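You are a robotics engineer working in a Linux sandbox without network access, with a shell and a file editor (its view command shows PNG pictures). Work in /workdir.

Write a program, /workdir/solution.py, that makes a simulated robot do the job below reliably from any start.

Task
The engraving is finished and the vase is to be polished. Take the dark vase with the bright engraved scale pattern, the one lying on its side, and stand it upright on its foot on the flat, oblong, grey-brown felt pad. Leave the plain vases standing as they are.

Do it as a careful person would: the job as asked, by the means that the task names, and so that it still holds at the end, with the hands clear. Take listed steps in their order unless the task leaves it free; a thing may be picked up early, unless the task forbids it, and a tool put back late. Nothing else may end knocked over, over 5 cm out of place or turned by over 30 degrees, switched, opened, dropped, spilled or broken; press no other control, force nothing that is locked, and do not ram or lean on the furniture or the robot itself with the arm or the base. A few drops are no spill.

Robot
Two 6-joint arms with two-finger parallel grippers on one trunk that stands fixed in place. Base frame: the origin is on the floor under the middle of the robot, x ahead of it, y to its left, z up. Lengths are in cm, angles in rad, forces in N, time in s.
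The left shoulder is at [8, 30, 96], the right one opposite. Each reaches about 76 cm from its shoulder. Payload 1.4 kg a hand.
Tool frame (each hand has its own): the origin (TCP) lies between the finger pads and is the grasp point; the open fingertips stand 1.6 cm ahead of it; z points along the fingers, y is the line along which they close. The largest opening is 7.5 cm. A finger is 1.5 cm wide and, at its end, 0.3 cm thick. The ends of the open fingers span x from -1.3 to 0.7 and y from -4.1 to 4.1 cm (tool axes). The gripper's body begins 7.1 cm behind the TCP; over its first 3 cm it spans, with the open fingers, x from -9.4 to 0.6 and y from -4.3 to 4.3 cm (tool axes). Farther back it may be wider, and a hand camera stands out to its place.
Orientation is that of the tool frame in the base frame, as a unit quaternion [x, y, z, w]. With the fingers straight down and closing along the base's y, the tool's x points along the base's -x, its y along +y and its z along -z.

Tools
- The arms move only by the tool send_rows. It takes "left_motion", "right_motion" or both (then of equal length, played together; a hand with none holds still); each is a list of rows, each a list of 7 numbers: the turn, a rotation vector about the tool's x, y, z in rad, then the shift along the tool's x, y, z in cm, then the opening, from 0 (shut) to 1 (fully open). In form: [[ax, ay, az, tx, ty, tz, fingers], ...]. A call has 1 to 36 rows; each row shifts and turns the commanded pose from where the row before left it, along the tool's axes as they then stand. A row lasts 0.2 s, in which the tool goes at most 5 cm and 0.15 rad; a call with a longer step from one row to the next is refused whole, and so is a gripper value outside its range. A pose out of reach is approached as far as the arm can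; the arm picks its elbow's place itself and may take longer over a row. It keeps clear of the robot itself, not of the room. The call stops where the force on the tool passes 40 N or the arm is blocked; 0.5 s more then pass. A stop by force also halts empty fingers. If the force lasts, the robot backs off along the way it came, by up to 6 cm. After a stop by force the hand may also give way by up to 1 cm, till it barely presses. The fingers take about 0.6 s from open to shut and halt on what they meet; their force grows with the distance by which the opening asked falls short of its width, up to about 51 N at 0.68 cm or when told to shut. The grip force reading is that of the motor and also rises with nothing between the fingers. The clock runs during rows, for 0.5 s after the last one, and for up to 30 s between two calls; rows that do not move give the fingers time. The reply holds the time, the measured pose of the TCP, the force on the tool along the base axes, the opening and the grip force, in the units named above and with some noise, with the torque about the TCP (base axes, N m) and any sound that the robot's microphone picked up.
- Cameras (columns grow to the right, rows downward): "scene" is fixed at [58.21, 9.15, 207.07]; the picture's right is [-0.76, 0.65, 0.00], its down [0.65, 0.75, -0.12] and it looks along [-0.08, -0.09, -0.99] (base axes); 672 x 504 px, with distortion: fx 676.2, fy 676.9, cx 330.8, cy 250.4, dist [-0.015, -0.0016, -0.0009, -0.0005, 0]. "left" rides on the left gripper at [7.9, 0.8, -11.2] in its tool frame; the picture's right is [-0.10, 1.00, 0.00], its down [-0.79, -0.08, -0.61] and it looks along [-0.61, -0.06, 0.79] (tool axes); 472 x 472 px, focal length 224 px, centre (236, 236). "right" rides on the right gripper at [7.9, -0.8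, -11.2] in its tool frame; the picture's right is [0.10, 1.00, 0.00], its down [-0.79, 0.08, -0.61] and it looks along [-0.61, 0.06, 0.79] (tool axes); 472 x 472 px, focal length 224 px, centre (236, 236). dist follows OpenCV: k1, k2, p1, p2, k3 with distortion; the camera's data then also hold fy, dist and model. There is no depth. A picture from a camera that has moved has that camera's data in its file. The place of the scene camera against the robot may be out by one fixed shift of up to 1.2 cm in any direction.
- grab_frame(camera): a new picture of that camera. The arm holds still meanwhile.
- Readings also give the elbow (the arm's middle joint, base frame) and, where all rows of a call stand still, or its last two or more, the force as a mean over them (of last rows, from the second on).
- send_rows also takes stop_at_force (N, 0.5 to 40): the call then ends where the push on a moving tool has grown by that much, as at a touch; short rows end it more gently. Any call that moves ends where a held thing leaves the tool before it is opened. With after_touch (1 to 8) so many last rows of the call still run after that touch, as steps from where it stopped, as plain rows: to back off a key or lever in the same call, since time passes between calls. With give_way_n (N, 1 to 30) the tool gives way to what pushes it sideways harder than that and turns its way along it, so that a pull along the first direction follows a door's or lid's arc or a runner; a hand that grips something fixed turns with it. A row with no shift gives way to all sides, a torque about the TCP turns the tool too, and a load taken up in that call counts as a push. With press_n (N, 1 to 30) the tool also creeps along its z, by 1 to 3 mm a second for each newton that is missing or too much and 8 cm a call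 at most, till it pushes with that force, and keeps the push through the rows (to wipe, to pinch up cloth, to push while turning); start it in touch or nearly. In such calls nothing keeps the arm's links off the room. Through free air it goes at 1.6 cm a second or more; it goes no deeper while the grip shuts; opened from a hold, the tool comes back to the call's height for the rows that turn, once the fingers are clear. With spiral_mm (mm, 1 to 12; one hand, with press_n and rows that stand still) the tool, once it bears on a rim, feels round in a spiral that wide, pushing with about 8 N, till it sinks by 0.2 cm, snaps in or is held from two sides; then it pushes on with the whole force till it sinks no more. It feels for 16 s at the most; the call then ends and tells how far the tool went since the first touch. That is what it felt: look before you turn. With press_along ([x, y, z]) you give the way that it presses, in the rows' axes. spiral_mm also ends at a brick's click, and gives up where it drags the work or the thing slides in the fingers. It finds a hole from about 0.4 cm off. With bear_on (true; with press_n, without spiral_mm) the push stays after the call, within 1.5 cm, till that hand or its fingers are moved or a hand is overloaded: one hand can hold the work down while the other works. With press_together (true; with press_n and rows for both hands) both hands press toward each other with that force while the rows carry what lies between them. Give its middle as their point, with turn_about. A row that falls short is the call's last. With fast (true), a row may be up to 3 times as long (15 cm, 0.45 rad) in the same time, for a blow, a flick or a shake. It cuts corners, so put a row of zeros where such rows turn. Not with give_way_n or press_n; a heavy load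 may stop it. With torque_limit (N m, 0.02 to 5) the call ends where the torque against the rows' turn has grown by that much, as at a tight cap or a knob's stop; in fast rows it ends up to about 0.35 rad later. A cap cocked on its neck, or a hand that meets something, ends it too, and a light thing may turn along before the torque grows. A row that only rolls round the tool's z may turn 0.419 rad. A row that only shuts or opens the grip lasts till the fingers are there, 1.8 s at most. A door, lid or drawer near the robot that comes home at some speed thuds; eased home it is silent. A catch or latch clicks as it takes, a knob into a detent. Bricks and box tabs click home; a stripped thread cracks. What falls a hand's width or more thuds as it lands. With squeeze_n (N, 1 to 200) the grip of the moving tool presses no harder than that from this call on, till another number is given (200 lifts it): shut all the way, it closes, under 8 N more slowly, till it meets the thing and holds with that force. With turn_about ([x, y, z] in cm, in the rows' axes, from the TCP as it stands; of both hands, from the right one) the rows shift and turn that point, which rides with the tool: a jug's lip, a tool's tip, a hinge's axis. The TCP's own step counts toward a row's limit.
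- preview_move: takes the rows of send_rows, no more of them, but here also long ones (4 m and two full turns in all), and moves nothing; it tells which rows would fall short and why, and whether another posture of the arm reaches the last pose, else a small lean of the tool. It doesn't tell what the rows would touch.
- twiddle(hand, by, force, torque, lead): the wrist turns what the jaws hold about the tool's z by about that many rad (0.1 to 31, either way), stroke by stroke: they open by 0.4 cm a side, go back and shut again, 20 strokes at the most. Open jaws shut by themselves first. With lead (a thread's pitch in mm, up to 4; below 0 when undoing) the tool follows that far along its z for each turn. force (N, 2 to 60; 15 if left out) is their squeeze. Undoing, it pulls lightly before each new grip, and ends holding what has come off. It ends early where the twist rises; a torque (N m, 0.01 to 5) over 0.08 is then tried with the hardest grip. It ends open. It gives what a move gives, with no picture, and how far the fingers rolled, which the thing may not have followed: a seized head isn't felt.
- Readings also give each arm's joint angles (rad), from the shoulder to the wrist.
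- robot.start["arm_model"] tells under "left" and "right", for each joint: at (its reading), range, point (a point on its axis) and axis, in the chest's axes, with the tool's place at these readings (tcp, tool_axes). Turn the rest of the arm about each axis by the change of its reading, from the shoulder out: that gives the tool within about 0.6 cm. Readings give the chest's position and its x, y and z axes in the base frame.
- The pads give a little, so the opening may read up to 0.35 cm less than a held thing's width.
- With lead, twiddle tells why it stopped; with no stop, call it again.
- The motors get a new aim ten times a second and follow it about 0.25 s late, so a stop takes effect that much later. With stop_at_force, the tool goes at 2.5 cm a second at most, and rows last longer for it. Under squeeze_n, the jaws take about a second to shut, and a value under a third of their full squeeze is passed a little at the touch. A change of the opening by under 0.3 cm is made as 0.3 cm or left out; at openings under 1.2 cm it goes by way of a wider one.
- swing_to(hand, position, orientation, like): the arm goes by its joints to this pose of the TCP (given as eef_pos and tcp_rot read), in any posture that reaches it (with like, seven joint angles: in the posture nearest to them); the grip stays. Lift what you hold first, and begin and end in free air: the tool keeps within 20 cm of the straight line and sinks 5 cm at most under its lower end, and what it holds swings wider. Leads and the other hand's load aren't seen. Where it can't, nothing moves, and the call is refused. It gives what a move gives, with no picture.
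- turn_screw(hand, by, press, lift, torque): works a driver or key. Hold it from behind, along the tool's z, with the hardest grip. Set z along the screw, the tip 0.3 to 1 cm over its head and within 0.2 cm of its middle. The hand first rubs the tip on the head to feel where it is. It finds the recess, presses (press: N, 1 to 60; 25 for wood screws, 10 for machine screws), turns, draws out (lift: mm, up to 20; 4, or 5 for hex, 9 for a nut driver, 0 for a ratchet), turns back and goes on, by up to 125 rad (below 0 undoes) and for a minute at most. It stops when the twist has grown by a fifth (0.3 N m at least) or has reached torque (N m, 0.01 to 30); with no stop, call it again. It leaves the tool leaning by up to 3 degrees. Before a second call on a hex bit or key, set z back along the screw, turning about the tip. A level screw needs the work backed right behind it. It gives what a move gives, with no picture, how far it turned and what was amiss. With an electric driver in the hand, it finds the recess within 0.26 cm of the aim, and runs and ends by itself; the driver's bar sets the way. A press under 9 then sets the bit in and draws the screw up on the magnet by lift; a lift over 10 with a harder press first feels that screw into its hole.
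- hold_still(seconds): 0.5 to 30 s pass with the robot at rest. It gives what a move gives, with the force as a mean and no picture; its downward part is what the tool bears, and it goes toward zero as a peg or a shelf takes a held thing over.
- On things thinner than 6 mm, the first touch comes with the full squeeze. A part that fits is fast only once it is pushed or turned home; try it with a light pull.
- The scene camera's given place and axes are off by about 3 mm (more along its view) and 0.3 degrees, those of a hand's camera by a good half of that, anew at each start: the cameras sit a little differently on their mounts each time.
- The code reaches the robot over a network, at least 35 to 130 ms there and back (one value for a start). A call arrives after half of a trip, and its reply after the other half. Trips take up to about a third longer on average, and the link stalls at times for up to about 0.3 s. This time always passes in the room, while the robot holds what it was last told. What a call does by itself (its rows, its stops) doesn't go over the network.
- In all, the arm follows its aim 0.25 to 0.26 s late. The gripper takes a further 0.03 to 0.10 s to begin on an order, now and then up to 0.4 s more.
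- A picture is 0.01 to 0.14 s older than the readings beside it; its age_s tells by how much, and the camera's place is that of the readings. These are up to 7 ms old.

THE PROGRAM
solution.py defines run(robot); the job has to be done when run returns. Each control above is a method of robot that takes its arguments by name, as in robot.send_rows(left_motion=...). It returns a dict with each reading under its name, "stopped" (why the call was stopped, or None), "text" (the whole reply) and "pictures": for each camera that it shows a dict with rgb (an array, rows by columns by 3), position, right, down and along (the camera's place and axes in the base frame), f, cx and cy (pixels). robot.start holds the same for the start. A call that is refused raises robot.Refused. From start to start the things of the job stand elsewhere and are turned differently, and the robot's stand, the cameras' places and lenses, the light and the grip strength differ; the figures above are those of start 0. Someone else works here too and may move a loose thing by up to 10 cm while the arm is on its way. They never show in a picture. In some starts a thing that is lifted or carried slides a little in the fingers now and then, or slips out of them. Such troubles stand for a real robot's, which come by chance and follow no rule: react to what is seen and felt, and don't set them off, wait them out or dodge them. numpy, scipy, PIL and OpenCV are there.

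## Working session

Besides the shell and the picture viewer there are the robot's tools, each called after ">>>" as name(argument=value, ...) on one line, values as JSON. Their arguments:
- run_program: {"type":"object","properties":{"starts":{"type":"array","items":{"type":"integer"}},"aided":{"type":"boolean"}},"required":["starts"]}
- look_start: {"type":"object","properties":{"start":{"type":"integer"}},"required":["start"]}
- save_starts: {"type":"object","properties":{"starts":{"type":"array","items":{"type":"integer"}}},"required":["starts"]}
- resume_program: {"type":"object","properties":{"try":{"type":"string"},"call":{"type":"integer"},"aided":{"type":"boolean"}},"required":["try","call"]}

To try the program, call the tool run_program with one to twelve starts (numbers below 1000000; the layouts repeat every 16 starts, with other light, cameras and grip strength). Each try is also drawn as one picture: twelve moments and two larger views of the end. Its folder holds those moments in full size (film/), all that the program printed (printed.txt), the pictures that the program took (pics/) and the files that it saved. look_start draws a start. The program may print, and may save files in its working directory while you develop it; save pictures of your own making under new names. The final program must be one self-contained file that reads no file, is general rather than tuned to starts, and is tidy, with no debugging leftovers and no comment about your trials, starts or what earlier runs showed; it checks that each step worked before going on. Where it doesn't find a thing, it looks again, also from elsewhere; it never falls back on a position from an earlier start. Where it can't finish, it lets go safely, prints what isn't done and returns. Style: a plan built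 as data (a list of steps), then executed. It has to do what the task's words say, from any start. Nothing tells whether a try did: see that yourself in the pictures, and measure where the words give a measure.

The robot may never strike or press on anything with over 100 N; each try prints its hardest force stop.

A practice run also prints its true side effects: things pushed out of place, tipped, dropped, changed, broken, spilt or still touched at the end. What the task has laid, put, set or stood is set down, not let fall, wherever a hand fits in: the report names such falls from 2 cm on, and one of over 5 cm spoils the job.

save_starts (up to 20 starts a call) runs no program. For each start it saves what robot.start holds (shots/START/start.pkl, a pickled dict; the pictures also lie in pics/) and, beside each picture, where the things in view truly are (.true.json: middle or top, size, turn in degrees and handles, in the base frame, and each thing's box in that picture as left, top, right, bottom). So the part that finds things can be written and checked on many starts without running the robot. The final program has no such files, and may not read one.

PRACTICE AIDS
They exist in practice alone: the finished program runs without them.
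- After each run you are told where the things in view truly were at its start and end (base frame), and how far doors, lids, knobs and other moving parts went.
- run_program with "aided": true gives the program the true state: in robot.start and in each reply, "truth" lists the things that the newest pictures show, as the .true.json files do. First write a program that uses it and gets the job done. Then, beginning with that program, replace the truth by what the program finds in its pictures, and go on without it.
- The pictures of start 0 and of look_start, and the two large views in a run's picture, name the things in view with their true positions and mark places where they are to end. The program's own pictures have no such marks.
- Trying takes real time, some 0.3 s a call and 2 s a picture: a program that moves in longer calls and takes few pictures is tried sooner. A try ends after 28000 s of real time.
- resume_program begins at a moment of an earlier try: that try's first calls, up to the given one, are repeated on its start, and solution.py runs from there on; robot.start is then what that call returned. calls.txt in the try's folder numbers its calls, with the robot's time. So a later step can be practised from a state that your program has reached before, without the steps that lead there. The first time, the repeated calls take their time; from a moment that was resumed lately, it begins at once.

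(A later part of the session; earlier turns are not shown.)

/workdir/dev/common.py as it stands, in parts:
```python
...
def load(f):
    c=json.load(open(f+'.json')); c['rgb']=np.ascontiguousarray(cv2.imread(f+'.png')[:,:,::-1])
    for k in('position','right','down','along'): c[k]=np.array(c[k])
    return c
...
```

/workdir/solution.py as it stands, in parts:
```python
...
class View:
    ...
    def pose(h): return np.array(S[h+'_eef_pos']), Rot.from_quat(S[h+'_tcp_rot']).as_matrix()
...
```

```bash
mkdir -p /workdir/src; cd /workdir/src
cat > a_head.py <<'EOF'
"""Stands the engraved vase upright on the felt pad.

The vase is taken by its neck, under the gold bead, with a level hand. The hand's camera guides the
reach and watches the hold; the scene camera guides the vase to the middle of the pad. Where no single
arm reaches both places, the vase is set down on free cloth between them and the other hand goes on.
Lengths are in cm, angles in rad, forces in N.
"""
from collections import namedtuple

import cv2
import numpy as np
from scipy.spatial.transform import Rotation as Rot

UP = np.array([0.0, 0.0, 1.0])

# The workplace.
TABLE_Z = 72.1
WORK_MIDDLE = np.array([64.0, 0.0, TABLE_Z])
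PAD_SIZE = np.array([19.2, 16.4, 1.9])

# The vase as a body of revolution: (height over its sole, radius).
PROFILE = np.array([
    (0.0, 4.64), (0.5, 4.55), (1.5, 4.08), (2.5, 3.53), (3.5, 2.94), (4.2, 2.86), (8.0, 3.27), (12.0, 3.66),
    (16.0, 4.08), (19.8, 4.5), (22.3, 4.8), (23.1, 4.79), (23.8, 4.66), (24.4, 4.37), (25.0, 3.95), (25.57, 3.58),
    (25.64, 3.74), (25.83, 3.8), (26.02, 3.74), (26.09, 3.55), (26.4, 3.15), (27.25, 2.55), (28.4, 2.29),
    (29.6, 2.12), (30.73, 2.12), (30.83, 2.39), (31.13, 2.53), (31.57, 2.6), (32.16, 2.6), (32.6, 2.53),
    (32.9, 2.39), (33.0, 1.98), (34.2, 2.03), (35.4, 2.09), (36.4, 2.28), (37.4, 2.59), (38.4, 3.26), (39.5, 4.7)])
RING = (25.57, 26.09)               # heights of the gold ring on the shoulder
BEAD = (30.73, 33.0)                # heights of the gold bead on the neck
ENGRAVING = (17.0, 20.5)            # heights at which the scales go all the way round
THROAT, LIP = (38.6, 2.8), (39.6, 4.8)
GRIP_HEIGHT = 28.6
WEIGHT = 8.7

# The arms.
STIFFNESS = np.array([80.0, 80.0, 80.0, 10.0, 10.0, 10.0])          # N m / rad
FRICTION = np.array([0.003, 0.012, 0.008, 0.010, 0.004, 0.004])     # by which a moving joint trails its aim
LEAST_ELBOW = 0.42
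FLEX = 0.022                        # by which the vase's weight tips the hand beyond what is read
REACH = 73.0                        # of a level, loaded hand from its arm's upright axis

# The job.
LIFT = 4.4
CENTRED = 2.5                       # the farthest that the foot may end from the pad's middle
ROUNDS = 6

Vase = namedtuple("Vase", "foot axis score")
Step = namedtuple("Step", "name action args")


class Trouble(Exception):
    """A step has not worked out."""


def unit(v):
    return v / np.linalg.norm(v, axis=-1, keepdims=True)


def turned(rotvec):
    return Rot.from_rotvec(rotvec).as_matrix()


def apart(a, b):
    """The level distance between two places."""
    return np.linalg.norm((a - b)[..., :2], axis=-1)


def tool_axes(heading, pitch=0.0, roll=0.0):
    """A hand that points along heading, pitched down and rolled, with its camera underneath."""
    level = np.array([[0.0, 0.0, 1.0], [0.0, 1.0, 0.0], [-1.0, 0.0, 0.0]])
    return turned(heading * UP) @ level @ turned([0, pitch, 0]) @ turned([0, 0, roll])


EOF
cat > b_vision.py <<'EOF'
# ---------------------------------------------------------------------------------------------- seeing

class View:
    """A picture with its camera. Pixels that the given convex solids hide count as not seen."""

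    def __init__(self, picture, solids=()):
        self.pos = np.array(picture["position"], float)
        self.axes = Rot.from_matrix(np.column_stack([picture[k] for k in ("right", "down", "along")])).as_matrix()
        self.focal = np.array([picture["f"], picture.get("fy", picture["f"])], float)
        self.centre = np.array([picture["cx"], picture["cy"]], float) - 0.5
        self.dist = np.array(picture.get("dist", np.zeros(5)), float)
        self.rgb = np.asarray(picture["rgb"], np.float32)
        soft = cv2.GaussianBlur(self.rgb, (0, 0), 0.7)
        r, g, b = np.moveaxis(soft, 2, 0)
        gold = (r + g - 2 * b) / (r + g + 2 * b + 40)
        self.gold = gold - np.median(gold)
        self.shade = np.sqrt(soft.mean(2) / 255)
        self.seen = np.ones(gold.shape, np.float32)
        for solid in solids:
            corners = self.project(solid).clip(-2000, 2000).round().astype(np.int32)
            cv2.fillConvexPoly(self.seen, cv2.convexHull(corners), 0)

    def project(self, points):
        c = (points - self.pos) @ self.axes
        depth = np.maximum(c[..., 2], 1e-3)
        x, y = c[..., 0] / depth, c[..., 1] / depth
        k1, k2, p1, p2, k3 = self.dist
        s = np.minimum(x * x + y * y, 2.0)
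        k = 1 + s * (k1 + s * (k2 + s * k3))
        bent = [x * k + 2 * p1 * x * y + p2 * (s + 2 * x * x), y * k + p1 * (s + 2 * y * y) + 2 * p2 * x * y]
        return np.stack(bent, -1) * self.focal + self.centre

    def rays(self, pixels):
        flat = ((np.asarray(pixels, float) - self.centre) / self.focal).reshape(-1, 1, 2)
        xy = cv2.undistortPoints(flat, np.eye(3), self.dist)[:, 0]
        return unit(np.c_[xy, np.ones(len(xy))] @ self.axes.T)

    def at_height(self, point, z):
        """The place at height z that shows at the same pixel as the point."""
        return self.pos + (point - self.pos) * (z - self.pos[2]) / (point[2] - self.pos[2])


def sample(image, pixels):
    return cv2.remap(image, *np.moveaxis(pixels, 2, 0).astype(np.float32), cv2.INTER_LINEAR)


def shifted(image, dx, dy):
    return cv2.warpAffine(image, np.float32([[1, 0, -dx], [0, 1, -dy]]), image.shape[::-1])


def grid(middle, axes, half, cell):
    steps = np.arange(-round(half / cell), round(half / cell) + 1) * cell
    return middle + steps[None, :, None] * axes[0] + steps[:, None, None] * axes[1]


def radius(height):
    return np.interp(height, *PROFILE.T, left=0.0, right=0.0)


def slope(height):
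    return (np.interp(height + 0.12, *PROFILE.T) - np.interp(height - 0.12, *PROFILE.T)) / 0.24


def surface(height, phi):
    """Points on the vase in its own axes, with the directions up and round its wall."""
    r, k, c, s = radius(height), slope(height), np.cos(phi), np.sin(phi)
    return (np.stack([r * c, r * s, height + 0 * c], -1), np.stack([k * c, k * s, 1 + 0 * c], -1),
            np.stack([-s, c, 0 * c], -1))


def facing(foot, axis, eye):
    """The vase's own axes as rows, the first toward the eye."""
    side = unit(np.cross(axis, eye - foot))
    return np.array([np.cross(side, axis), side, axis])


def outline(foot, axis, eye):
    """Points of the vase's visible edges, each with its tangent, its way outward and whether it borders gold."""
    frame = facing(foot, axis, eye)
    eye = frame @ (eye - foot)

    def in_sight(p, margin):
        q = p[..., None, :] + unit(eye - p)[..., None, :] * np.linspace(0.3, 14, 28)[:, None]
        return (np.hypot(q[..., 0], q[..., 1]) > radius(q[..., 2]) - margin).all(-1)

    parts = []
    h = np.r_[0.3:3.4:0.6, 4.5:20:0.8, 20:25.5:0.5, 27:30.5:0.4, 33.5:37.6:0.4, 31.2:32.7:0.24, np.mean(RING)]
    cos = (radius(h) + slope(h) * (eye[2] - h)) / eye[0]
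    h, cos = h[np.abs(cos) < 0.97], cos[np.abs(cos) < 0.97]
    gold = ((h > BEAD[0]) & (h < BEAD[1])) | ((h > RING[0]) & (h < RING[1]))
    for side in (-1, 1):
        p, up, _ = surface(h, side * np.arccos(cos))
        parts.append([a[in_sight(p, 0.04)] for a in (p, up, p * [1, 1, 0], gold)])
    phi = np.linspace(-1.1, 1.1, 13)
    for band in (RING, BEAD):
        p, up, around = surface(*np.meshgrid(np.linspace(*band, 25), phi))
        shown = ((np.cross(around, up) * (eye - p)).sum(-1) > 0) & in_sight(p, 0.02)
        rows = np.flatnonzero(shown.any(1))
        for way, border in ((-UP, shown.argmax(1)), (UP, 24 - shown[:, ::-1].argmax(1))):
            at = rows, border[rows]
            parts.append([p[at], around[at], np.tile(way, (len(rows), 1)), np.ones(len(rows), bool)])
    if eye[2] > 0:
        p, _, around = surface(0 * phi, phi)
        parts.append([p, around, p * [1, 1, 0] - UP, np.zeros(len(p), bool)])
    p, tangent, out, gold = (np.concatenate(a) for a in zip(*parts))
    return foot + p @ frame, tangent @ frame, out @ frame, gold


def search_edges(view, points, tangent, out, gold, reach):
    """Looks across each expected edge: gives its normal, how far off and how clearly it shows, and if it is in view."""
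    pixels = view.project(points)
    along = unit(view.project(points + 0.01 * tangent) - pixels)
    normal = along[:, ::-1] * [1, -1]
    normal *= np.sign(((view.project(points + 0.01 * out) - pixels) * normal).sum(1))[:, None]
    step = max(0.5, reach / 12)
    offsets = np.arange(-int(reach / step) - 1, int(reach / step) + 2) * step
    line = pixels[:, None] + offsets[:, None] * normal[:, None]
    gap = max(1.0, step) * normal[:, None]

    def rise(image):
        lines = [line + k * along[:, None] for k in (-1.5, 0, 1.5)]
        return np.mean([sample(image, at + gap) - sample(image, at - gap) for at in lines], 0)

    lighter = rise(view.shade)
    strength = np.where(gold[:, None], -rise(view.gold) / 0.12, np.maximum(lighter, -0.4 * lighter) / 0.10)
    strength *= np.minimum(sample(view.seen, line + 2 * gap), sample(view.seen, line - 2 * gap)) > 0.99
    seen = sample(view.seen, pixels[:, None] + np.array([[-3.0], [0.0], [3.0]]) * normal[:, None]).min(1) > 0.99
    peak = np.zeros_like(strength, bool)
    peak[:, 1:-1] = (strength[:, 1:-1] >= strength[:, :-2]) & (strength[:, 1:-1] > strength[:, 2:])
    rank = np.where(peak, np.tanh(strength) * np.exp(-(offsets / reach) ** 2), 0)
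    best = np.clip(rank.argmax(1), 1, len(offsets) - 2)
    left, mid, right = (strength[np.arange(len(best)), best + k] for k in (-1, 0, 1))
    shift = offsets[best] + step * np.clip(0.5 * (right - left) / np.maximum(2 * mid - left - right, 1e-6), -0.5, 0.5)
    return normal, shift, np.where(seen & (rank.max(1) > 0.15), np.tanh(mid), 0), seen


def fit_vase(view, foot, axis, reaches=(12, 8, 6, 4, 3, 2.5, 2, 2)):
    """Draws a guess of the vase onto its edges in the picture. The score, up to 2, tells how many of them fit."""
    guessed_axis = axis
    prior = np.diag([0.05, 0.05, 0.05, 400, 400])
    for reach in reaches:
        points, tangent, out, gold = outline(foot, axis, view.pos)
        if len(points) < 20:
            return Vase(foot, axis, 0.0)
        normal, shift, weight, seen = search_edges(view, points, tangent, out, gold, reach)
        neck = foot + GRIP_HEIGHT * axis
        turns = facing(foot, axis, view.pos)[:2]
        moves = [*np.eye(3), *(np.cross(t, points - neck) for t in turns)]
        pixels = view.project(points)
        effect = np.stack([((view.project(points + 1e-3 * m) - pixels) * normal).sum(1) / 1e-3 for m in moves], 1)
        pull = np.r_[0, 0, 0, turns @ np.cross(axis, guessed_axis)]
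        step = np.zeros(5)
        for scale in np.array([1, 0.6, 0.4, 0.3, 0.3]) * reach:
            w = weight / (1 + ((shift - effect @ step) / scale) ** 2) ** 2
            step = np.linalg.solve(effect.T @ (w[:, None] * effect) + prior, effect.T @ (w * shift) + prior @ pull)
        axis = turned(step[3:] @ turns) @ axis
        foot = neck + step[:3] - GRIP_HEIGHT * axis
    hit = (weight > 0.4) & (np.abs(shift - effect @ step) < 1.2)
    return Vase(foot, axis, sum((hit & kind).sum() / max((seen & kind).sum(), 16) for kind in (gold, ~gold)))


def find_vases(view, near, within, axis=UP):
    """Fits a standing vase to each gold patch that could be its bead."""
    _, labels, stats, _ = cv2.connectedComponentsWithStats(((view.gold > 0.2) & (view.seen > 0)).astype(np.uint8))
    fits = []
    for label in np.flatnonzero(stats[1:, cv2.CC_STAT_AREA] >= 30) + 1:
        rays = view.rays(np.argwhere(labels == label)[:, ::-1])
        sight = unit(rays.mean(0))
        spread = np.ptp(rays @ unit(np.cross(axis, sight)))
        bead = view.pos + sight * 2 * radius(np.mean(BEAD)) / max(spread, 1e-3)
        foot = bead - np.mean(BEAD) * axis
        if apart(foot, near) < within and abs(foot[2] - near[2]) < 14:
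            for tip in (-0.1, 0, 0.1):
                leaning = unit(axis + tip * sight)
                fits.append(fit_vase(view, bead - np.mean(BEAD) * leaning, leaning))
    return fits


def follow_vase(view, foot, axis):
    """Fits the vase from guesses round the place where it is expected."""
    _, side, up = facing(foot, axis, view.pos)
    nudges = 0.8 * np.array([0 * up, side, -side, up, -up])
    return [fit_vase(view, foot + nudge, axis, (16, 12, 9, 6, 4, 3, 3)) for nudge in nudges]


def best_fit(fits):
    return max((fit for fit in fits if fit.score > 1.0), key=lambda fit: fit.score, default=None)


def engraving(view, vase):
    """How strongly light and dark alternate up the vase's belly; a plain vase only has upright highlights."""
    points = surface(*np.meshgrid(np.linspace(*ENGRAVING, 15), np.linspace(-0.9, 0.9, 31)))[0]
    pixels = view.project(vase.foot + points @ facing(vase.foot, vase.axis, view.pos))
    return np.mean(sample(view.shade, pixels).std(1) * sample(view.seen, pixels).min(1))


def find_mouth(view, near, half, cell=0.2):
    """The standing vase by its mouth, the foot sought in a level square round near; gives a score and the foot."""
    feet = grid(near, np.eye(3), half + 6, cell)
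    score = 0
    for (height, r), sign, gap, contrast, share in ((THROAT, -1, 0.25, 0.12, 0.6), (LIP, 1, 0.5, 0.3, 0.4)):
        pixels = view.project(feet + height * UP)
        level = 2 * np.log(sample(view.shade, pixels) + 0.02)
        seen = np.floor(sample(view.seen, pixels) + 0.01)
        for angle in np.linspace(0, 2 * np.pi, 32, endpoint=False):
            way = np.array([np.cos(angle), np.sin(angle)]) / cell
            rise = shifted(level, *way * (r + gap)) - shifted(level, *way * (r - gap))
            score = score + share / 32 * np.tanh(sign * rise / contrast) * shifted(seen, *way * (r + gap + 0.2))
    score[apart(feet, near) > half] = 0
    at = np.unravel_index(score.argmax(), score.shape)
    return score[at], feet[at]


def against_cloth(view, places):
    """The picture's logarithmic colours, less those of the light cloth that covers most of these places."""
    colour = np.log(cv2.GaussianBlur(view.rgb, (0, 0), 1.2) + 2)
    shown = sample(colour, view.project(places)).reshape(-1, 3)
    shown = shown[shown.sum(1) >= np.percentile(shown.sum(1), 80)]
    return colour - np.median(shown, 0)


def find_pad(view, near, half, up=UP, cell=0.4):
    """The best grey-brown oblong of the pad's size with its top in the plane through near; gives a score and its middle."""
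    def plane(angle):
        across = unit(np.cross(up, [np.cos(angle), np.sin(angle), 0]))
        axes = np.array([np.cross(across, up), across])
        return axes, grid(near, axes, half + 11, cell)

    r, g, b = np.moveaxis(against_cloth(view, plane(0)[1]), 2, 0)
    felt = np.exp(-((g + 0.6) / 0.55) ** 4 - ((r - b) / 0.16) ** 2) * np.clip(((r + b) / 2 - g) / 0.03, 0, 1) * view.seen
    level = np.where(view.seen > 0, 2 * np.log(view.shade + 0.02), -9).astype(np.float32)
    best = (0.0, near)
    for angle in np.radians(np.arange(0, 180, 3)):
        axes, top = plane(angle)
        pixels = view.project(top)
        inside, upper = sample(felt, pixels), sample(level, pixels)
        lower = sample(level, view.project(top - PAD_SIZE[2] * up))
        score = 0
        for k, sign in ((0, -1), (0, 1), (1, -1), (1, 1)):
            way = sign * np.eye(2)[k]
            beyond = np.where((view.pos - top) @ (way @ axes) > 0, shifted(lower, *way * 2), shifted(upper, *way * 2))
            edge = np.tanh(np.maximum(beyond - shifted(upper, *-way * 1.5), 0) / 0.35) * shifted(inside, *-way * 3)
            length = [1, 1]
            length[1 - k] = int((PAD_SIZE[1 - k] - 1) / cell) | 1
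            score = score + shifted(cv2.blur(edge, length), *way * PAD_SIZE[k] / 2 / cell) / 4
        score = cv2.GaussianBlur(score, (0, 0), 1)
        at = np.unravel_index(score.argmax(), score.shape)
        if score[at] > best[0]:
            best = (score[at], top[at])
    return best


def clutter_map(view, cell=0.5):
    """Places on the table, and for each how much of a disc a little wider than the foot is not bare cloth."""
    places = grid(WORK_MIDDLE, np.eye(3), 32, cell)
    r, g, b = np.moveaxis(against_cloth(view, places), 2, 0)
    cloth = np.exp(-(g / 0.8) ** 4 - ((r - b) / 0.2) ** 4)
    disc = cv2.getStructuringElement(cv2.MORPH_ELLIPSE, (int(14 / cell) | 1,) * 2).astype(np.float32)
    return places, 1 - cv2.filter2D(sample(cloth, view.project(places)), -1, disc / disc.sum())


EOF
cat > c_arm.py <<'EOF'
# ---------------------------------------------------------------------------------------------- moving

class Arm:
    """One arm. Its joints are soft, so their aims are set ahead of the wanted pose by the load's sag and the friction."""

    def __init__(self, robot, side):
        self.robot, self.side = robot, side
        model, chest = robot.start["arm_model"][side], np.array(robot.start["chest position"])
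        self.used = np.linalg.norm(model["axis"], axis=1) > 0.5
        self.zero, self.limits, points, axes = (np.array(model[k])[self.used] for k in ("at", "range", "point", "axis"))
        self.points, self.axes = points + chest, unit(axes)
        self.limits[2, 0] = LEAST_ELBOW
        self.tool = np.array(model["tcp"]) + chest, Rot.from_matrix(np.transpose(model["tool_axes"])).as_matrix()
        self.base = self.points[0] * [1, 1, 0]
        self.load, self.opening = 0.0, 1.0
        self.read(robot.start)
        self.aim = self.joints

    def read(self, reply):
        self.pos = np.array(reply[self.side + "_eef_pos"])
        self.rot = Rot.from_quat(reply[self.side + "_tcp_rot"]).as_matrix()
        self.width = reply[self.side + "_gripper_width"]
        self.joints = self.solve(self.pos, self.rot, np.array(reply[self.side + "_joint angles"])[self.used])

    def forward(self, joints):
        """The tool's place, its axes and the Jacobian."""
        rot, shift, points, axes = np.eye(3), np.zeros(3), [], []
        for point, axis, turn in zip(self.points, self.axes, turned(self.axes * (joints - self.zero)[:, None])):
            points.append(rot @ point + shift)
            axes.append(rot @ axis)
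            shift, rot = shift + rot @ (point - turn @ point), rot @ turn
        pos = rot @ self.tool[0] + shift
        return pos, rot @ self.tool[1], np.c_[np.cross(axes, pos - points), axes].T

    def solve(self, pos, rot, joints):
        """The joints, near the given ones, that bring the tool closest to the pose."""
        scale = np.array([1, 1, 1, 30, 30, 30])
        for _ in range(40):
            at, axes, jacobian = self.forward(joints)
            miss = scale * np.r_[pos - at, Rot.from_matrix(rot @ axes.T).as_rotvec()]
            effect = scale[:, None] * jacobian
            push = effect.T @ miss
            effect[:, np.where(push < 0, joints <= self.limits[:, 0], joints >= self.limits[:, 1])] = 0
            step = np.linalg.solve(effect.T @ effect + 0.5 * np.eye(6), effect.T @ miss)
            joints = np.clip(joints + step / max(1, np.abs(step).max() / 0.3), *self.limits.T)
            if np.abs(step).max() < 1e-5:
                break
        return joints

    def sag(self, joints):
        """How far each newton on the tool bends the joints."""
        return self.forward(joints)[2][2] / 100 / STIFFNESS

    def borne(self):
        """The weight on the tool, from how far the joints hang under their aims."""
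        sag = self.sag(self.joints) / FRICTION
        return sag @ ((self.aim - self.joints) / FRICTION) / (sag @ sag)

    def polar(self, place):
        """The distance and the heading of a place from the arm's upright axis."""
        return np.array([apart(place, self.base), np.arctan2(*(place - self.base)[1::-1])])

    def place(self, distance, heading, z):
        return self.base + [distance * np.cos(heading), distance * np.sin(heading), z]

    def swing(self, pos, rot):
        """Takes the empty hand through free air."""
        joints, like = self.solve(pos, rot, self.zero), np.zeros(len(self.used))
        pos, rot, _ = self.forward(joints)
        like[self.used] = joints
        reply = self.robot.swing_to(hand=self.side, position=pos.tolist(), like=like.tolist(),
                                    orientation=Rot.from_matrix(rot).as_quat().tolist())
        self.aim, self.load = joints, 0.0
        self.take(reply)

    def move(self, pos, rot, load=None, stride=1.2, trim=True):
        """Goes straight to a pose, easing in and out, and meanwhile takes up or gives off load."""
        loads = self.load, self.load if load is None else load
        turn = Rot.from_matrix(self.rot.T @ rot).as_rotvec()
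        count = 2 + int(max(np.linalg.norm(pos - self.pos) / stride, np.linalg.norm(turn) / 0.04, np.ptp(loads)))
        strain = self.aim - self.joints - self.load * self.sag(self.joints)
        drag = np.clip(strain, -FRICTION, FRICTION)
        joints, aims, rest = self.joints, [], strain - drag
        for share in (1 - np.cos(np.pi * np.arange(1, count + 1) / count)) / 2:
            step = self.solve(self.pos + share * (pos - self.pos), self.rot @ turned(share * turn), joints) - joints
            joints, drag = joints + step, np.clip(drag + 6 * step, -FRICTION, FRICTION)
            sag = self.sag(joints) * np.interp(share, (0, 1), loads)
            aims.append(joints + sag + drag + rest * (1 if trim else 1 - share))
        self.load = loads[1]
        self.send(aims)

    def settle(self, pos, rot, within=0.4, **how):
        """Moves, and makes up for what the arm falls short."""
        for _ in range(3):
            self.move(pos, rot, **how)
            if np.linalg.norm(self.pos - pos) < within:
                break

    def relax(self):
        """Aims at where the arm is, so that it neither lifts nor pushes."""
        self.load = 0.0
        self.send([(self.aim + self.joints) / 2, self.joints])

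    def fingers(self, opening):
        self.opening = opening
        self.send([self.aim] * 3)

    def send(self, aims):
        rows, (pos, rot, _) = [], self.forward(self.aim)
        for aim in aims:
            aim = np.clip(aim, *self.limits.T)
            parts = 1 + int(np.abs(aim - self.aim).sum() / 0.14 + np.linalg.norm(self.forward(aim)[0] - pos) / 9)
            for between in np.linspace(self.aim, aim, parts + 1)[1:]:
                to, axes, _ = self.forward(between)
                rows.append([*Rot.from_matrix(rot.T @ axes).as_rotvec(), *rot.T @ (to - pos), self.opening])
                pos, rot = to, axes
            self.aim = aim
        rows.append([0.0] * 6 + [self.opening])
        for first in range(0, len(rows), 36):
            self.take(self.robot.send_rows(**{self.side + "_motion": np.array(rows[first:first + 36]).tolist()}))

    def take(self, reply):
        self.read(reply)
        if reply["stopped"]:
            self.aim = self.joints + self.load * self.sag(self.joints)
            raise Trouble(f"the {self.side} arm was stopped ({reply['stopped']})")

    def look(self):
        """What the hand's camera shows beside the gripper itself."""
        finger = np.array([(0.8, -0.15, 1.8), (-0.7, -0.15, 1.8), (0.8, 0.45, 1.8), (0.8, 1.2, -1.0),
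                           (0.8, -0.15, -6.5), (-8.5, -0.15, -6.5), (0.8, 2.4, -6.5)]) + [0, self.width / 2, 0]
        body = np.array([(x, y, z) for x in (0.6, -9.4) for y in (-6.2, 6.2) for z in (-6.6, -13)])
        solids = [self.pos + solid @ self.rot.T for solid in (finger, finger * [1, -1, 1], body)]
        return View(self.robot.grab_frame(camera=self.side)["pictures"][self.side], solids)


EOF
cat > d_job.py <<'EOF'
# ---------------------------------------------------------------------------------------------- the job

class Job:
    """The steps, and what is known between them.

    foot and pad are places as the scene camera sees them. The arms' readings are off by centimetres, so
    vase is kept as the working hand sees it, and offset leads from the one to the other.
    """

    def __init__(self, robot):
        self.robot = robot
        self.arms = [Arm(robot, side) for side in ("left", "right")]
        self.arm = None             # the arm that is at work near the vase
        self.foot = self.pad = self.vase = self.offset = self.clutter = None
        self.held = None            # the vase in the tool's axes
        self.upright = None         # the tool's axes and the held vase as they were while it stood
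        self.ground = None          # the table's height by the working arm's readings

    def scene(self):
        return View(self.robot.grab_frame(camera="scene")["pictures"]["scene"])

    def park(self, arm, heading):
        arm.swing(arm.place(25, heading, 114), tool_axes(heading, 0.7))

    def survey(self):
        """Finds the engraved vase and the pad, with the arms turned another way each time that one is missed."""
        for outward in (0.0, 0.5, 1.0, -0.25):
            sightings = []
            for arm in self.arms:
                self.park(arm, arm.polar(WORK_MIDDLE)[1] + outward * np.sign(arm.base[1]))
            for arm in self.arms:
                view = arm.look()
                vase = best_fit(v for v in find_vases(view, WORK_MIDDLE, 45) if engraving(view, v) > 0.0)
                if vase:
                    sightings.append((apart(vase.foot, view.pos), view, vase))
            if sightings and self.locate(*min(sightings, key=lambda s: s[0])[1:]):
                return
        raise Trouble("the pad was not found" if sightings else "no standing engraved vase was found")

    def locate(self, hand_view, vase):
        """Places the vase and the pad in one picture: the scene camera's if it shows both, else the hand's."""
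        view = self.scene()
        self.clutter = clutter_map(view)
        pad_score, self.pad = find_pad(view, WORK_MIDDLE + PAD_SIZE[2] * UP, 32)
        mouth_score, self.foot = find_mouth(view, np.r_[vase.foot[:2], TABLE_Z], 9)
        if pad_score > 0.3 and mouth_score > 0.45:
            raised = view.at_height(self.foot + LIP[0] * UP, self.pad[2] + LIP[0]) - LIP[0] * UP
            if apart(raised, self.pad) < PAD_SIZE[1] / 2:
                self.foot = raised
            return True
        return False

    def done(self):
        return apart(self.foot, self.pad) < CENTRED

    def plan(self):
        """The steps that take the vase to the pad, or as far toward it as one arm can."""
        arm = min(self.arms, key=lambda a: max(a.polar(self.foot)[0], a.polar(self.pad)[0]))
        if arm.polar(self.foot)[0] > REACH - 1.5:
            arm = min(self.arms, key=lambda a: a.polar(self.foot)[0])
        return [
            Step("face the vase", self.face, (arm,)),
            Step("reach round its neck", self.reach, ()),
            Step("grip it", self.grip, ()),
            Step("lift it", self.lift, ()),
            Step("carry it", self.carry, ()),
            Step("set it down", self.set_down, ()),
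            Step("let go", self.let_go, ()),
            Step("draw the hand back", self.withdraw, ()),
        ]

    def before_neck(self, vase, back):
        """The pose that is so far short of the neck, on a curve that rises and looks down as it leads away."""
        neck = vase.foot + GRIP_HEIGHT * vase.axis
        heading = self.arm.polar(neck)[1]
        rot = tool_axes(heading, 0.028 * back, -np.arcsin(vase.axis @ tool_axes(heading)[:, 1]))
        return neck - back * rot[:, 2], rot

    def sight(self):
        """Looks for the vase with the working hand's camera, where it last was and round about."""
        for _ in range(2):
            view = self.arm.look()
            fits = follow_vase(view, *self.vase[:2]) + find_vases(view, self.vase.foot, 18, self.vase.axis)
            vase = best_fit(fits)
            if vase:
                self.vase = vase
                return
        raise Trouble("the vase is lost from sight")

    def face(self, arm):
        for other in self.arms:
            if other is not arm:
                self.park(other, 0.0)
        self.arm, self.vase = arm, Vase(self.foot, UP, 0.0)
        arm.swing(*self.before_neck(self.vase, 27))
        self.sight()

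    def reach(self):
        """Closes in by short moves, each aimed by a new picture, and draws back if the vase is not straight ahead."""
        arm = self.arm
        for _ in range(16):
            neck = self.vase.foot + GRIP_HEIGHT * self.vase.axis
            low, aside, ahead = (neck - arm.pos) @ arm.rot
            if max(abs(low), abs(ahead)) < 0.5 and abs(aside) < 0.3:
                return
            if arm.polar(neck)[0] > REACH + 2.5 and ahead < 14:
                raise Trouble(f"the vase is beyond the {arm.side} arm's reach")
            if ahead < 7 and (abs(aside) > 1.0 or abs(low) > 2.0):
                arm.settle(arm.pos - (9 - ahead) * arm.rot[:, 2], arm.rot)
            elif abs(aside) > 2.5:
                arm.settle(*self.before_neck(self.vase, ahead))
            else:
                back = max([0] + [b for b in (4.5, 8, 12, 18) if b < ahead - 1.5])
                arm.settle(*self.before_neck(self.vase, back), within=0.25 + 0.05 * back)
            self.sight()
        raise Trouble("the hand did not come to rest round the neck")

    def in_hand(self, vase):
        return vase._replace(foot=(vase.foot - self.arm.pos) @ self.arm.rot, axis=vase.axis @ self.arm.rot)

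    def check_hold(self):
        """Sees how the vase sits in the fingers now."""
        arm = self.arm
        if not 3.5 < arm.width < 6.2:
            raise Trouble("the fingers do not hold the neck")
        if self.held:
            self.vase = Vase(arm.pos + arm.rot @ self.held.foot, arm.rot @ self.held.axis, 0.0)
        self.sight()
        self.held = self.in_hand(self.vase)
        if np.linalg.norm(np.cross(self.held.foot, self.held.axis)) > 1.8:
            raise Trouble("the neck is not well between the fingers")

    def grip(self):
        arm = self.arm
        arm.fingers(0.0)
        self.check_hold()
        self.upright = turned(-arm.polar(arm.pos)[1] * UP) @ arm.rot, self.held
        self.offset = np.zeros(2)
        self.ground = self.sole()[2] - (self.foot[2] - TABLE_Z)
        self.watch()

    def lean(self):
        """The turn of the tool that would undo any swivel of the vase in the fingers."""
        return turned(np.cross(self.upright[1].axis, self.held.axis) * [0, -1, 0])

    def sole(self):
        """Where the foot is, by the arm's readings, when the vase hangs upright."""
        return self.arm.pos + (self.held.foot @ self.held.axis) * UP

    def holding(self, foot, loaded=True):
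        """The pose that has the vase upright with its foot there."""
        rot = turned(self.arm.polar(foot)[1] * UP) @ self.upright[0] @ self.lean()
        return foot + self.arm.pos - self.sole(), rot @ turned([0, -FLEX * loaded, 0])

    def watch(self):
        """Sees from above where the pad and the held vase are now."""
        view = self.scene()
        score, pad = find_pad(view, self.pad, 13)
        if score > 0.3:
            self.pad = pad
        sole = self.sole()
        near = self.arm.place(*self.arm.polar(sole) - self.offset, TABLE_Z + sole[2] - self.ground)
        score, foot = find_mouth(view, near, 6)
        if score > 0.45:
            self.offset = self.arm.polar(sole) - self.arm.polar(foot)
        self.foot = self.arm.place(*self.arm.polar(sole) - self.offset, near[2])

    def lift(self):
        arm, foot = self.arm, self.sole()
        arm.move(arm.pos, arm.rot, load=WEIGHT - 1, trim=False)
        foot[2] = self.ground + LIFT
        arm.settle(*self.holding(foot), load=WEIGHT, stride=0.6)
        self.check_hold()
        if self.sole()[2] < foot[2] - 1.5 or arm.borne() < WEIGHT / 2:
            raise Trouble("the vase did not come up")

    def destination(self):
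        """The pad's middle if the working arm reaches it, else bare cloth that the other arm reaches too."""
        arm, other = sorted(self.arms, key=lambda a: a is not self.arm)
        distance, heading = arm.polar(self.pad)
        short = max(0, distance + self.offset[0] - REACH)
        if short < (1.0 if apart(self.foot, self.pad) > 10 else 3.0):
            return arm.place(distance - short, heading, self.pad[2])
        places, clutter = self.clutter
        fit = (apart(places, arm.base) + self.offset[0] < REACH - 1) & (apart(places, other.base) < REACH - 3.5)
        fit &= (apart(places, self.pad) > np.hypot(*PAD_SIZE[:2]) / 2 + 5.5) & (clutter < 0.3)
        if not fit.any():
            raise Trouble("the pad is out of reach, and there is no free place to change hands")
        cost = clutter + 0.003 * (apart(places, self.pad) + apart(places, self.foot))
        return places[fit][cost[fit].argmin()]

    def carry(self):
        """Goes in short legs, low over the table, and checks the hold and the goal after each."""
        arm = self.arm
        for _ in range(14):
            self.goal = self.destination()
            target = arm.place(*arm.polar(self.goal) + self.offset, self.ground + LIFT)
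            sole = self.sole()
            if apart(target, sole) < 0.7:
                return
            leg = min(1, 11 / apart(target, sole))
            arm.settle(*self.holding(np.r_[(sole + leg * (target - sole))[:2], target[2]]), within=0.6)
            self.check_hold()
            self.watch()
        raise Trouble("the vase did not arrive")

    def set_down(self):
        """Lowers the vase till it sinks no more, and only then gives off its weight."""
        arm, foot = self.arm, self.sole()
        foot[2] = self.ground + self.goal[2] - TABLE_Z + 0.8
        arm.move(*self.holding(foot), stride=0.5)
        for _ in range(6):
            foot[2] = self.sole()[2] - 1.0
            arm.move(*self.holding(foot), stride=0.4)
            if self.sole()[2] > foot[2] + 0.6:
                break
        foot[2] = self.sole()[2]
        arm.move(*self.holding(foot, loaded=False), load=0.0, trim=False)
        if abs(arm.borne()) > 2.5:
            raise Trouble("the vase does not stand by itself")

    def let_go(self):
        arm = self.arm
        arm.relax()
        if self.held:
            self.vase = Vase(arm.pos + arm.rot @ self.held.foot, arm.rot @ self.held.axis, 0.0)
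        for opening in (min(1.0, (arm.width + 0.5) / 7.5), 1.0):
            arm.fingers(opening)
        self.held = None
        if arm.width < 7:
            raise Trouble("the fingers did not open")

    def withdraw(self):
        arm = self.arm
        arm.move(arm.pos - 8 * arm.rot[:, 2] + 1.0 * UP, arm.rot @ turned([0, 0.12, 0]), stride=0.8)
        distance, heading = arm.polar(arm.pos)
        arm.move(arm.place(distance - 12, heading, arm.pos[2] + 9), tool_axes(heading, 0.6), stride=2.5)
        self.arm = None

    def make_safe(self):
        """After trouble: stands a held vase where it is, opens the hand and takes it away."""
        if self.arm:
            self.let_go()
            self.withdraw()


def execute(plan):
    for step in plan:
        try:
            step.action(*step.args)
        except Trouble as trouble:
            raise Trouble(f"could not {step.name}: {trouble}") from trouble


def run(robot):
    job = Job(robot)
    for _ in range(ROUNDS):
        try:
            job.survey()
            if job.done():
                print("The engraved vase stands upright on the felt pad.")
                return
            execute(job.plan())
        except Trouble as trouble:
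            print(trouble)
            job.make_safe()
            break
    print("Not done: the engraved vase does not stand on the felt pad.")
EOF
cat > z_debug.py <<'EOF'


# ======================= development wrapper =======================
import pickle, time, traceback
np.set_printoptions(precision=2, suppress=True, linewidth=200)
_LOG = []; _ST = dict(t=0.0, truth=None)
class _Proxy:
    def __init__(s, r): s._r = r; s.start = r.start; s.Refused = r.Refused; s.last = dict(r.start)
    def __getattr__(s, n):
        f = getattr(s._r, n)
        def g(**k):
            r = f(**k)
            if 't' in r: _ST['t'] = r['t']
            if r.get('truth'):
                for t in r['truth']:
                    if t['name'] == 'engraved vase': _ST['truth'] = t
                    if t['name'] == 'felt pad': _ST['pad'] = t
            s.last.update({a: b for a, b in r.items() if a not in ('pictures', 'truth')})
            if n == 'grab_frame':
                _LOG.append((k['camera'], dict(s.last), r['pictures'][k['camera']], r.get('truth'), _ST.get('step')))
                t = _ST['truth']
                if r.get('truth') and t: print('      pic', len(_LOG) - 1, k['camera'], 'TRUE', t['centre'], 'tilt', t['tilt'], 'z', t['foot_top_z'][0], 'pad', _ST.get('pad', {}).get('centre'))
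                else: print('      pic', len(_LOG) - 1, k['camera'])
            else:
                extra = [l for l in r['text'].split('\n') if l and not l.startswith(('t:', 'left_', 'right_', 'chest')) and 'allow' not in l]
                if extra or r.get('stopped'): print('      !!', n, r.get('stopped'), extra)
            return r
        return g
def _wrap(name, show):
    f = globals()[name]
    def g(*a, **k):
        r = f(*a, **k); show(r, *a, **k); return r
    globals()[name] = g
_wrap('find_pad', lambda r, *a, **k: print('      pad %.2f' % r[0], r[1]))
_wrap('find_mouth', lambda r, v, near, *a, **k: print('      mouth %.2f' % r[0], r[1], 'near', near))
_bf = best_fit
def best_fit(fits):
    fits = list(fits); r = _bf(fits)
    print('      fit', None if r is None else ('%.2f' % r.score, r.foot, r.axis), np.array(sorted([f.score for f in fits])[::-1][:4])); return r
def _meth(cls, name, before=None, after=None):
    f = getattr(cls, name)
    def g(s, *a, **k):
        if before: before(s, *a, **k)
        r = f(s, *a, **k)
        if after: after(s, r, *a, **k)
        return r
    setattr(cls, name, g)
def _moved(s, r, pos, rot, *a, **k):
    print('    t%.1f %s to' % (_ST['t'], s.side[0]), pos, 'r %.1f' % s.polar(pos)[0], 'err', s.pos - pos, 'rot', np.degrees(Rot.from_matrix(rot.T @ s.rot).as_rotvec()).round(1),
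          'strain', (1000 * (s.aim - s.joints - s.load * s.sag(s.joints))).round().astype(int), 'load %.1f borne %.1f w %.2f' % (s.load, s.borne(), s.width))
_meth(Arm, 'move', after=_moved); _meth(Arm, 'swing', after=_moved)
_meth(Arm, 'fingers', after=lambda s, r, o: print('    fingers %.2f' % o, s.width, s.pos))
def _held(s, r):
    h = s.held
    if h: print('      held h %.2f' % -(h.foot @ h.axis), 'neck', h.foot - (h.foot @ h.axis) * h.axis, 'axis', np.degrees(h.axis[1:]))
_meth(Job, 'check_hold', after=_held)
_meth(Job, 'destination', after=lambda s, r: print('      dest', r, 'offset', s.offset, 'foot', s.foot))
for _n in ('survey', 'face', 'reach', 'grip', 'lift', 'carry', 'set_down', 'let_go', 'withdraw', 'make_safe'):
    _meth(Job, _n, before=lambda s, *a, _n=_n: (print('==', _n), _ST.update(step=_n)))
_run = run
def run(robot):
    try: _run(_Proxy(robot))
    except Exception: print(traceback.format_exc())
    finally:
        print('cpu %.1f t %.1f' % (time.process_time(), _ST['t']))
        pickle.dump((robot.start, _LOG), open('log.pkl', 'wb'))
EOF
cat > build.sh <<'EOF'
#!/bin/bash
cd /workdir/src
cat a_head.py b_vision.py c_arm.py d_job.py > /workdir/src/clean.py
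if [ "$1" = clean ]; then cp clean.py ../solution.py; else cat clean.py z_debug.py > ../solution.py; fi
python -c "import ast;ast.parse(open('/workdir/solution.py').read())"; wc -l ../solution.py
EOF
chmod +x build.sh; ./build.sh
cat > /workdir/dev/t6.py <<'EOF'
import sys,pickle,time; sys.path.insert(0,'/workdir/src'); sys.path.insert(0,'/workdir/dev')
from clean import *
import kin
np.set_printoptions(precision=2,suppress=True,linewidth=170)
class R: pass
r=R(); r.start=pickle.load(open('/workdir/shots/0/start.pkl','rb'))
print(np.abs(kin.tool_axes(.3,.4,.1)-tool_axes(.3,.4,.1)).max(), np.abs(kin.tool_axes(.3,.4,.1)-tool_axes(.3,-.4,.1)).max())
a=Arm(r,'left'); print(a.base,a.limits,a.joints,a.points,a.axes,sep='\n')
for d in (40,45,50,55,60,65,70,72,73,74,75,76):
  for z in (101,105,109):
    t=time.time(); p=a.place(d,-.3,z); q=a.solve(p,tool_axes(-.3),a.zero); print(d,z,q,a.forward(q)[0]-p,a.sag(q)*1000,'%.3f'%(time.time()-t))
q=a.solve(a.place(25,-.47,114),tool_axes(-.47,.7),a.zero)
for s in np.linspace(0,1,6): print(a.forward(a.joints+s*(q-a.joints))[0])
EOF
python /workdir/dev/t6.py
```

```text
804 ../solution.py
1.1102230246251565e-16 0.7788366846173009
[ 6.   30.01  0.  ]
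[[-2.58  3.02]
 [-1.54  2.06]
 [ 0.42  3.05]
 [-1.54  1.54]
 [ 0.03  3.11]
 [-2.06  2.06]]
[ 0.01  0.47  1.63  1.04  1.58 -0.  ]
[[  6.    30.01  91.91]
 [  8.    30.    96.  ]
 [ 19.86  29.93 119.58]
 [ 44.08  29.78 112.53]
 [ 48.09  29.76 105.16]
 [ 44.17  29.81 101.6 ]]
[[ 0.    0.   -1.  ]
 [ 0.01  1.    0.  ]
 [ 0.01  1.    0.  ]
 [ 0.01  1.    0.  ]
 [ 1.   -0.01  0.01]
 [-0.01 -0.01  1.  ]]
40 101 [ 0.3  -0.2   2.72 -0.95  1.57 -0.  ] [ 0. -0. -0.] [ -0.    -4.75  -5.39 -24.04  -0.    -0.  ] 0.002
40 105 [ 0.3  -0.33  2.61 -0.72  1.57 -0.  ] [ 0.  0. -0.] [ -0.    -4.75  -5.8  -24.04  -0.    -0.  ] 0.002
40 109 [ 0.3  -0.4   2.49 -0.52  1.57 -0.  ] [ 0. -0. -0.] [ -0.    -4.75  -6.04 -24.04  -0.    -0.  ] 0.002
45 101 [ 0.3   0.01  2.54 -0.98  1.57 -0.  ] [ 0.  0. -0.] [ -0.    -5.37  -5.33 -24.04  -0.    -0.  ] 0.002
45 105 [ 0.3  -0.1   2.45 -0.78  1.57 -0.  ] [-0.  0. -0.] [ -0.    -5.37  -5.72 -24.04  -0.    -0.  ] 0.002
45 109 [ 0.3  -0.18  2.34 -0.59  1.57 -0.  ] [-0.  0. -0.] [ -0.    -5.37  -5.97 -24.04  -0.    -0.  ] 0.002
50 101 [ 0.3   0.19  2.34 -0.96  1.57 -0.  ] [-0.  0. -0.] [ -0.    -6.    -5.39 -24.04  -0.    -0.  ] 0.002
50 105 [ 0.3   0.09  2.26 -0.78  1.57 -0.  ] [-0.  0. -0.] [ -0.    -6.    -5.71 -24.04  -0.    -0.  ] 0.002
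50 109 [ 0.3   0.02  2.16 -0.61  1.57 -0.  ] [-0.  0. -0.] [ -0.    -6.    -5.95 -24.04  -0.    -0.  ] 0.002
55 101 [ 0.3   0.35  2.12 -0.9   1.57 -0.  ] [-0.  0. -0.] [ -0.    -6.62  -5.5  -24.04  -0.    -0.  ] 0.002
55 105 [ 0.3   0.26  2.05 -0.74  1.57 -0.  ] [-0.  0. -0.] [ -0.    -6.62  -5.77 -24.04  -0.    -0.  ] 0.002
55 109 [ 0.3   0.2   1.96 -0.58  1.57 -0.  ] [-0.  0. -0.] [ -0.    -6.62  -5.97 -24.04  -0.    -0.  ] 0.001
60 101 [ 0.3   0.51  1.88 -0.81  1.57 -0.  ] [-0.  0. -0.] [ -0.    -7.25  -5.65 -24.04  -0.    -0.  ] 0.002
60 105 [ 0.3   0.43  1.81 -0.67  1.57 -0.  ] [-0.  0. -0.] [ -0.    -7.25  -5.87 -24.04  -0.    -0.  ] 0.001
60 109 [ 0.3   0.38  1.72 -0.53  1.57 -0.  ] [-0.  0. -0.] [ -0.    -7.25  -6.03 -24.04  -0.    -0.  ] 0.001
65 101 [ 0.3   0.67  1.6  -0.7   1.57 -0.  ] [-0.  0. -0.] [ -0.    -7.87  -5.82 -24.04  -0.    -0.  ] 0.001
65 105 [ 0.3   0.61  1.53 -0.57  1.57 -0.  ] [-0.  0. -0.] [ -0.    -7.87  -5.98 -24.04  -0.    -0.  ] 0.002
65 109 [ 0.3   0.57  1.44 -0.43  1.57 -0.  ] [-0.  0. -0.] [ -0.    -7.87  -6.1  -24.04  -0.    -0.  ] 0.001
70 101 [ 0.3   0.86  1.27 -0.56  1.57 -0.  ] [-0.  0. -0.] [ -0.    -8.5   -6.   -24.04  -0.    -0.  ] 0.001
70 105 [ 0.3   0.81  1.19 -0.43  1.57 -0.  ] [-0.  0. -0.] [ -0.    -8.5   -6.1  -24.04  -0.    -0.  ] 0.002
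70 109 [ 0.3   0.79  1.07 -0.29  1.57 -0.  ] [-0.  0. -0.] [ -0.    -8.5   -6.15 -24.04  -0.    -0.  ] 0.002
72 101 [ 0.3   0.95  1.1  -0.48  1.57 -0.  ] [-0.  0. -0.] [ -0.    -8.75  -6.07 -24.04  -0.    -0.  ] 0.002
72 105 [ 0.3   0.91  1.01 -0.35  1.57 -0.  ] [-0.  0. -0.] [ -0.    -8.75  -6.14 -24.04  -0.    -0.  ] 0.001
72 109 [ 0.3   0.91  0.86 -0.2   1.57 -0.  ] [-0.  0. -0.] [ -0.    -8.75  -6.15 -24.04  -0.    -0.  ] 0.001
73 101 [ 0.3   1.    1.01 -0.43  1.57 -0.  ] [-0.  0. -0.] [ -0.    -8.87  -6.1  -24.04  -0.    -0.  ] 0.002
73 105 [ 0.3   0.97  0.9  -0.3   1.57 -0.  ] [-0.  0. -0.] [ -0.    -8.87  -6.15 -24.04  -0.    -0.  ] 0.001
73 109 [ 0.3   0.98  0.73 -0.14  1.57 -0.  ] [-0.  0. -0.] [ -0.    -8.87  -6.14 -24.04  -0.    -0.  ] 0.002
74 101 [ 0.3   1.06  0.9  -0.38  1.57 -0.  ] [-0.  0. -0.] [ -0.    -9.    -6.13 -24.04  -0.    -0.  ] 0.002
74 105 [ 0.3   1.04  0.77 -0.24  1.57 -0.  ] [-0.  0. -0.] [ -0.    -9.    -6.16 -24.04  -0.    -0.  ] 0.002
74 109 [ 0.3   1.07  0.55 -0.05  1.57 -0.  ] [-0.  0. -0.] [ -0.    -9.    -6.1  -24.04  -0.    -0.  ] 0.002
75 101 [ 0.3   1.13  0.76 -0.32  1.57 -0.  ] [-0.  0. -0.] [ -0.    -9.12  -6.15 -24.04  -0.    -0.  ] 0.002
75 105 [ 0.3   1.13  0.61 -0.16  1.57 -0.  ] [-0.  0. -0.] [ -0.    -9.12  -6.15 -24.04  -0.    -0.  ] 0.002
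75 109 [ 0.3   1.24  0.42  0.11  1.57 -0.  ] [-0.4   0.12 -9.87] [ -0.    -9.07  -5.95 -22.66   0.    -0.  ] 0.006
76 101 [ 0.3   1.21  0.59 -0.23  1.57 -0.  ] [-0.  0. -0.] [ -0.    -9.25  -6.16 -24.04  -0.    -0.  ] 0.002
76 105 [ 0.3   1.22  0.42 -0.07  1.57 -0.  ] [-0.31  0.09  0.01] [ -0.    -9.21  -6.11 -24.04  -0.    -0.  ] 0.006
76 109 [ 0.3   1.29  0.42  0.16  1.57 -0.  ] [ -1.79   0.55 -14.33] [ -0.    -9.02  -5.85 -21.68   0.    -0.  ] 0.006
[39.87 29.93 88.48]
[39.84 26.75 94.34]
[38.49 23.78 99.99]
[ 35.96  21.3  105.25]
[ 32.47  19.55 109.96]
[ 28.29  18.69 114.  ]
```

```bash
cd /workdir/src
python - <<'EOF'
s=open('c_arm.py').read()
old=s[s.index("            effect = scale[:, None] * jacobian"):s.index("            joints = np.clip(joints + step / max")]
new='''            effect = scale[:, None] * jacobian
            for _ in range(2):
                step = np.linalg.solve(effect.T @ effect + 0.5 * np.eye(6), effect.T @ miss)
                effect[:, np.where(step < 0, joints <= self.limits[:, 0], joints >= self.limits[:, 1])] = 0
'''
s=s.replace(old,new)
s=s.replace('''    def sag(self, joints):''','''    def farthest(self, z):
        """How far from its upright axis the arm carries a level hand at this height."""
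        joints = self.solve(self.place(90, 0.0, z), tool_axes(0.0), self.zero)
        return apart(self.forward(joints)[0], self.base)

    def sag(self, joints):''') if False else s
s=s.replace('''    def sag(self, joints):''','''    def farthest(self, z):
        """How far from its upright axis the arm takes a level hand at this height, with the elbow still bent."""
        for distance in np.arange(77, 60, -0.25):
            if self.solve(self.place(distance, 0.0, z), tool_axes(0.0), self.zero)[2] > LEAST_ELBOW + 0.18:
                break
        return distance

    def sag(self, joints):''')
open('c_arm.py','w').write(s)
s=open('d_job.py').read()
s=s.replace("short = max(0, distance + self.offset[0] - REACH)","reach = arm.farthest(self.ground + LIFT + arm.pos[2] - self.sole()[2]) - self.offset[0]\n        short = max(0, distance - reach)")
s=s.replace("(apart(places, arm.base) + self.offset[0] < REACH - 1)","(apart(places, arm.base) < reach - 1)")
s=s.replace("if arm.polar(neck)[0] > REACH + 2.5 and ahead < 14:","if ahead < 14 and arm.polar(neck)[0] > arm.farthest(neck[2] + LIFT) + 1:")
open('d_job.py','w').write(s)
s=open('z_debug.py').read()
s=s.replace("'load %.1f borne %.1f w %.2f' % (s.load, s.borne(), s.width))","'load %.1f borne %.1f w %.2f' % (s.load, s.borne(), s.width), 'elb %.2f/%.2f' % (s.joints[2], s.robot.last[s.side + '_joint angles'][3]))")
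open('z_debug.py','w').write(s)
EOF
./build.sh; python /workdir/dev/t6.py | tail -16
```

```text
812 ../solution.py
73 109 [ 0.3   0.98  0.73 -0.14  1.57 -0.  ] [-0.  0. -0.] [ -0.    -8.87  -6.14 -24.04  -0.    -0.  ] 0.002
74 101 [ 0.3   1.06  0.9  -0.38  1.57 -0.  ] [-0.  0. -0.] [ -0.    -9.    -6.13 -24.04  -0.    -0.  ] 0.002
74 105 [ 0.3   1.04  0.77 -0.24  1.57 -0.  ] [-0.  0. -0.] [ -0.    -9.    -6.16 -24.04  -0.    -0.  ] 0.002
74 109 [ 0.3   1.07  0.55 -0.05  1.57 -0.  ] [-0.  0. -0.] [ -0.    -9.    -6.1  -24.04  -0.    -0.  ] 0.002
75 101 [ 0.3   1.13  0.76 -0.32  1.57 -0.  ] [-0.  0. -0.] [ -0.    -9.12  -6.15 -24.04  -0.    -0.  ] 0.002
75 105 [ 0.3   1.13  0.61 -0.16  1.57 -0.  ] [-0.  0. -0.] [ -0.    -9.12  -6.15 -24.04  -0.    -0.  ] 0.002
75 109 [ 0.3   1.14  0.42  0.    1.57 -0.  ] [-0.43  0.13 -0.16] [ -0.    -9.07  -6.07 -24.06  -0.    -0.  ] 0.002
76 101 [ 0.3   1.21  0.59 -0.23  1.57 -0.  ] [-0.  0. -0.] [ -0.    -9.25  -6.16 -24.04  -0.    -0.  ] 0.002
76 105 [ 0.3   1.22  0.42 -0.08  1.57 -0.  ] [-0.26  0.08 -0.07] [ -0.    -9.22  -6.11 -24.05  -0.    -0.  ] 0.002
76 109 [ 0.3   1.15  0.42 -0.02  1.57 -0.  ] [-1.17  0.36 -0.42] [ -0.    -9.1   -6.08 -24.11  -0.    -0.  ] 0.002
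[39.87 29.93 88.48]
[39.84 26.75 94.34]
[38.49 23.78 99.99]
[ 35.96  21.3  105.25]
[ 32.47  19.55 109.96]
[ 28.29  18.69 114.  ]
```

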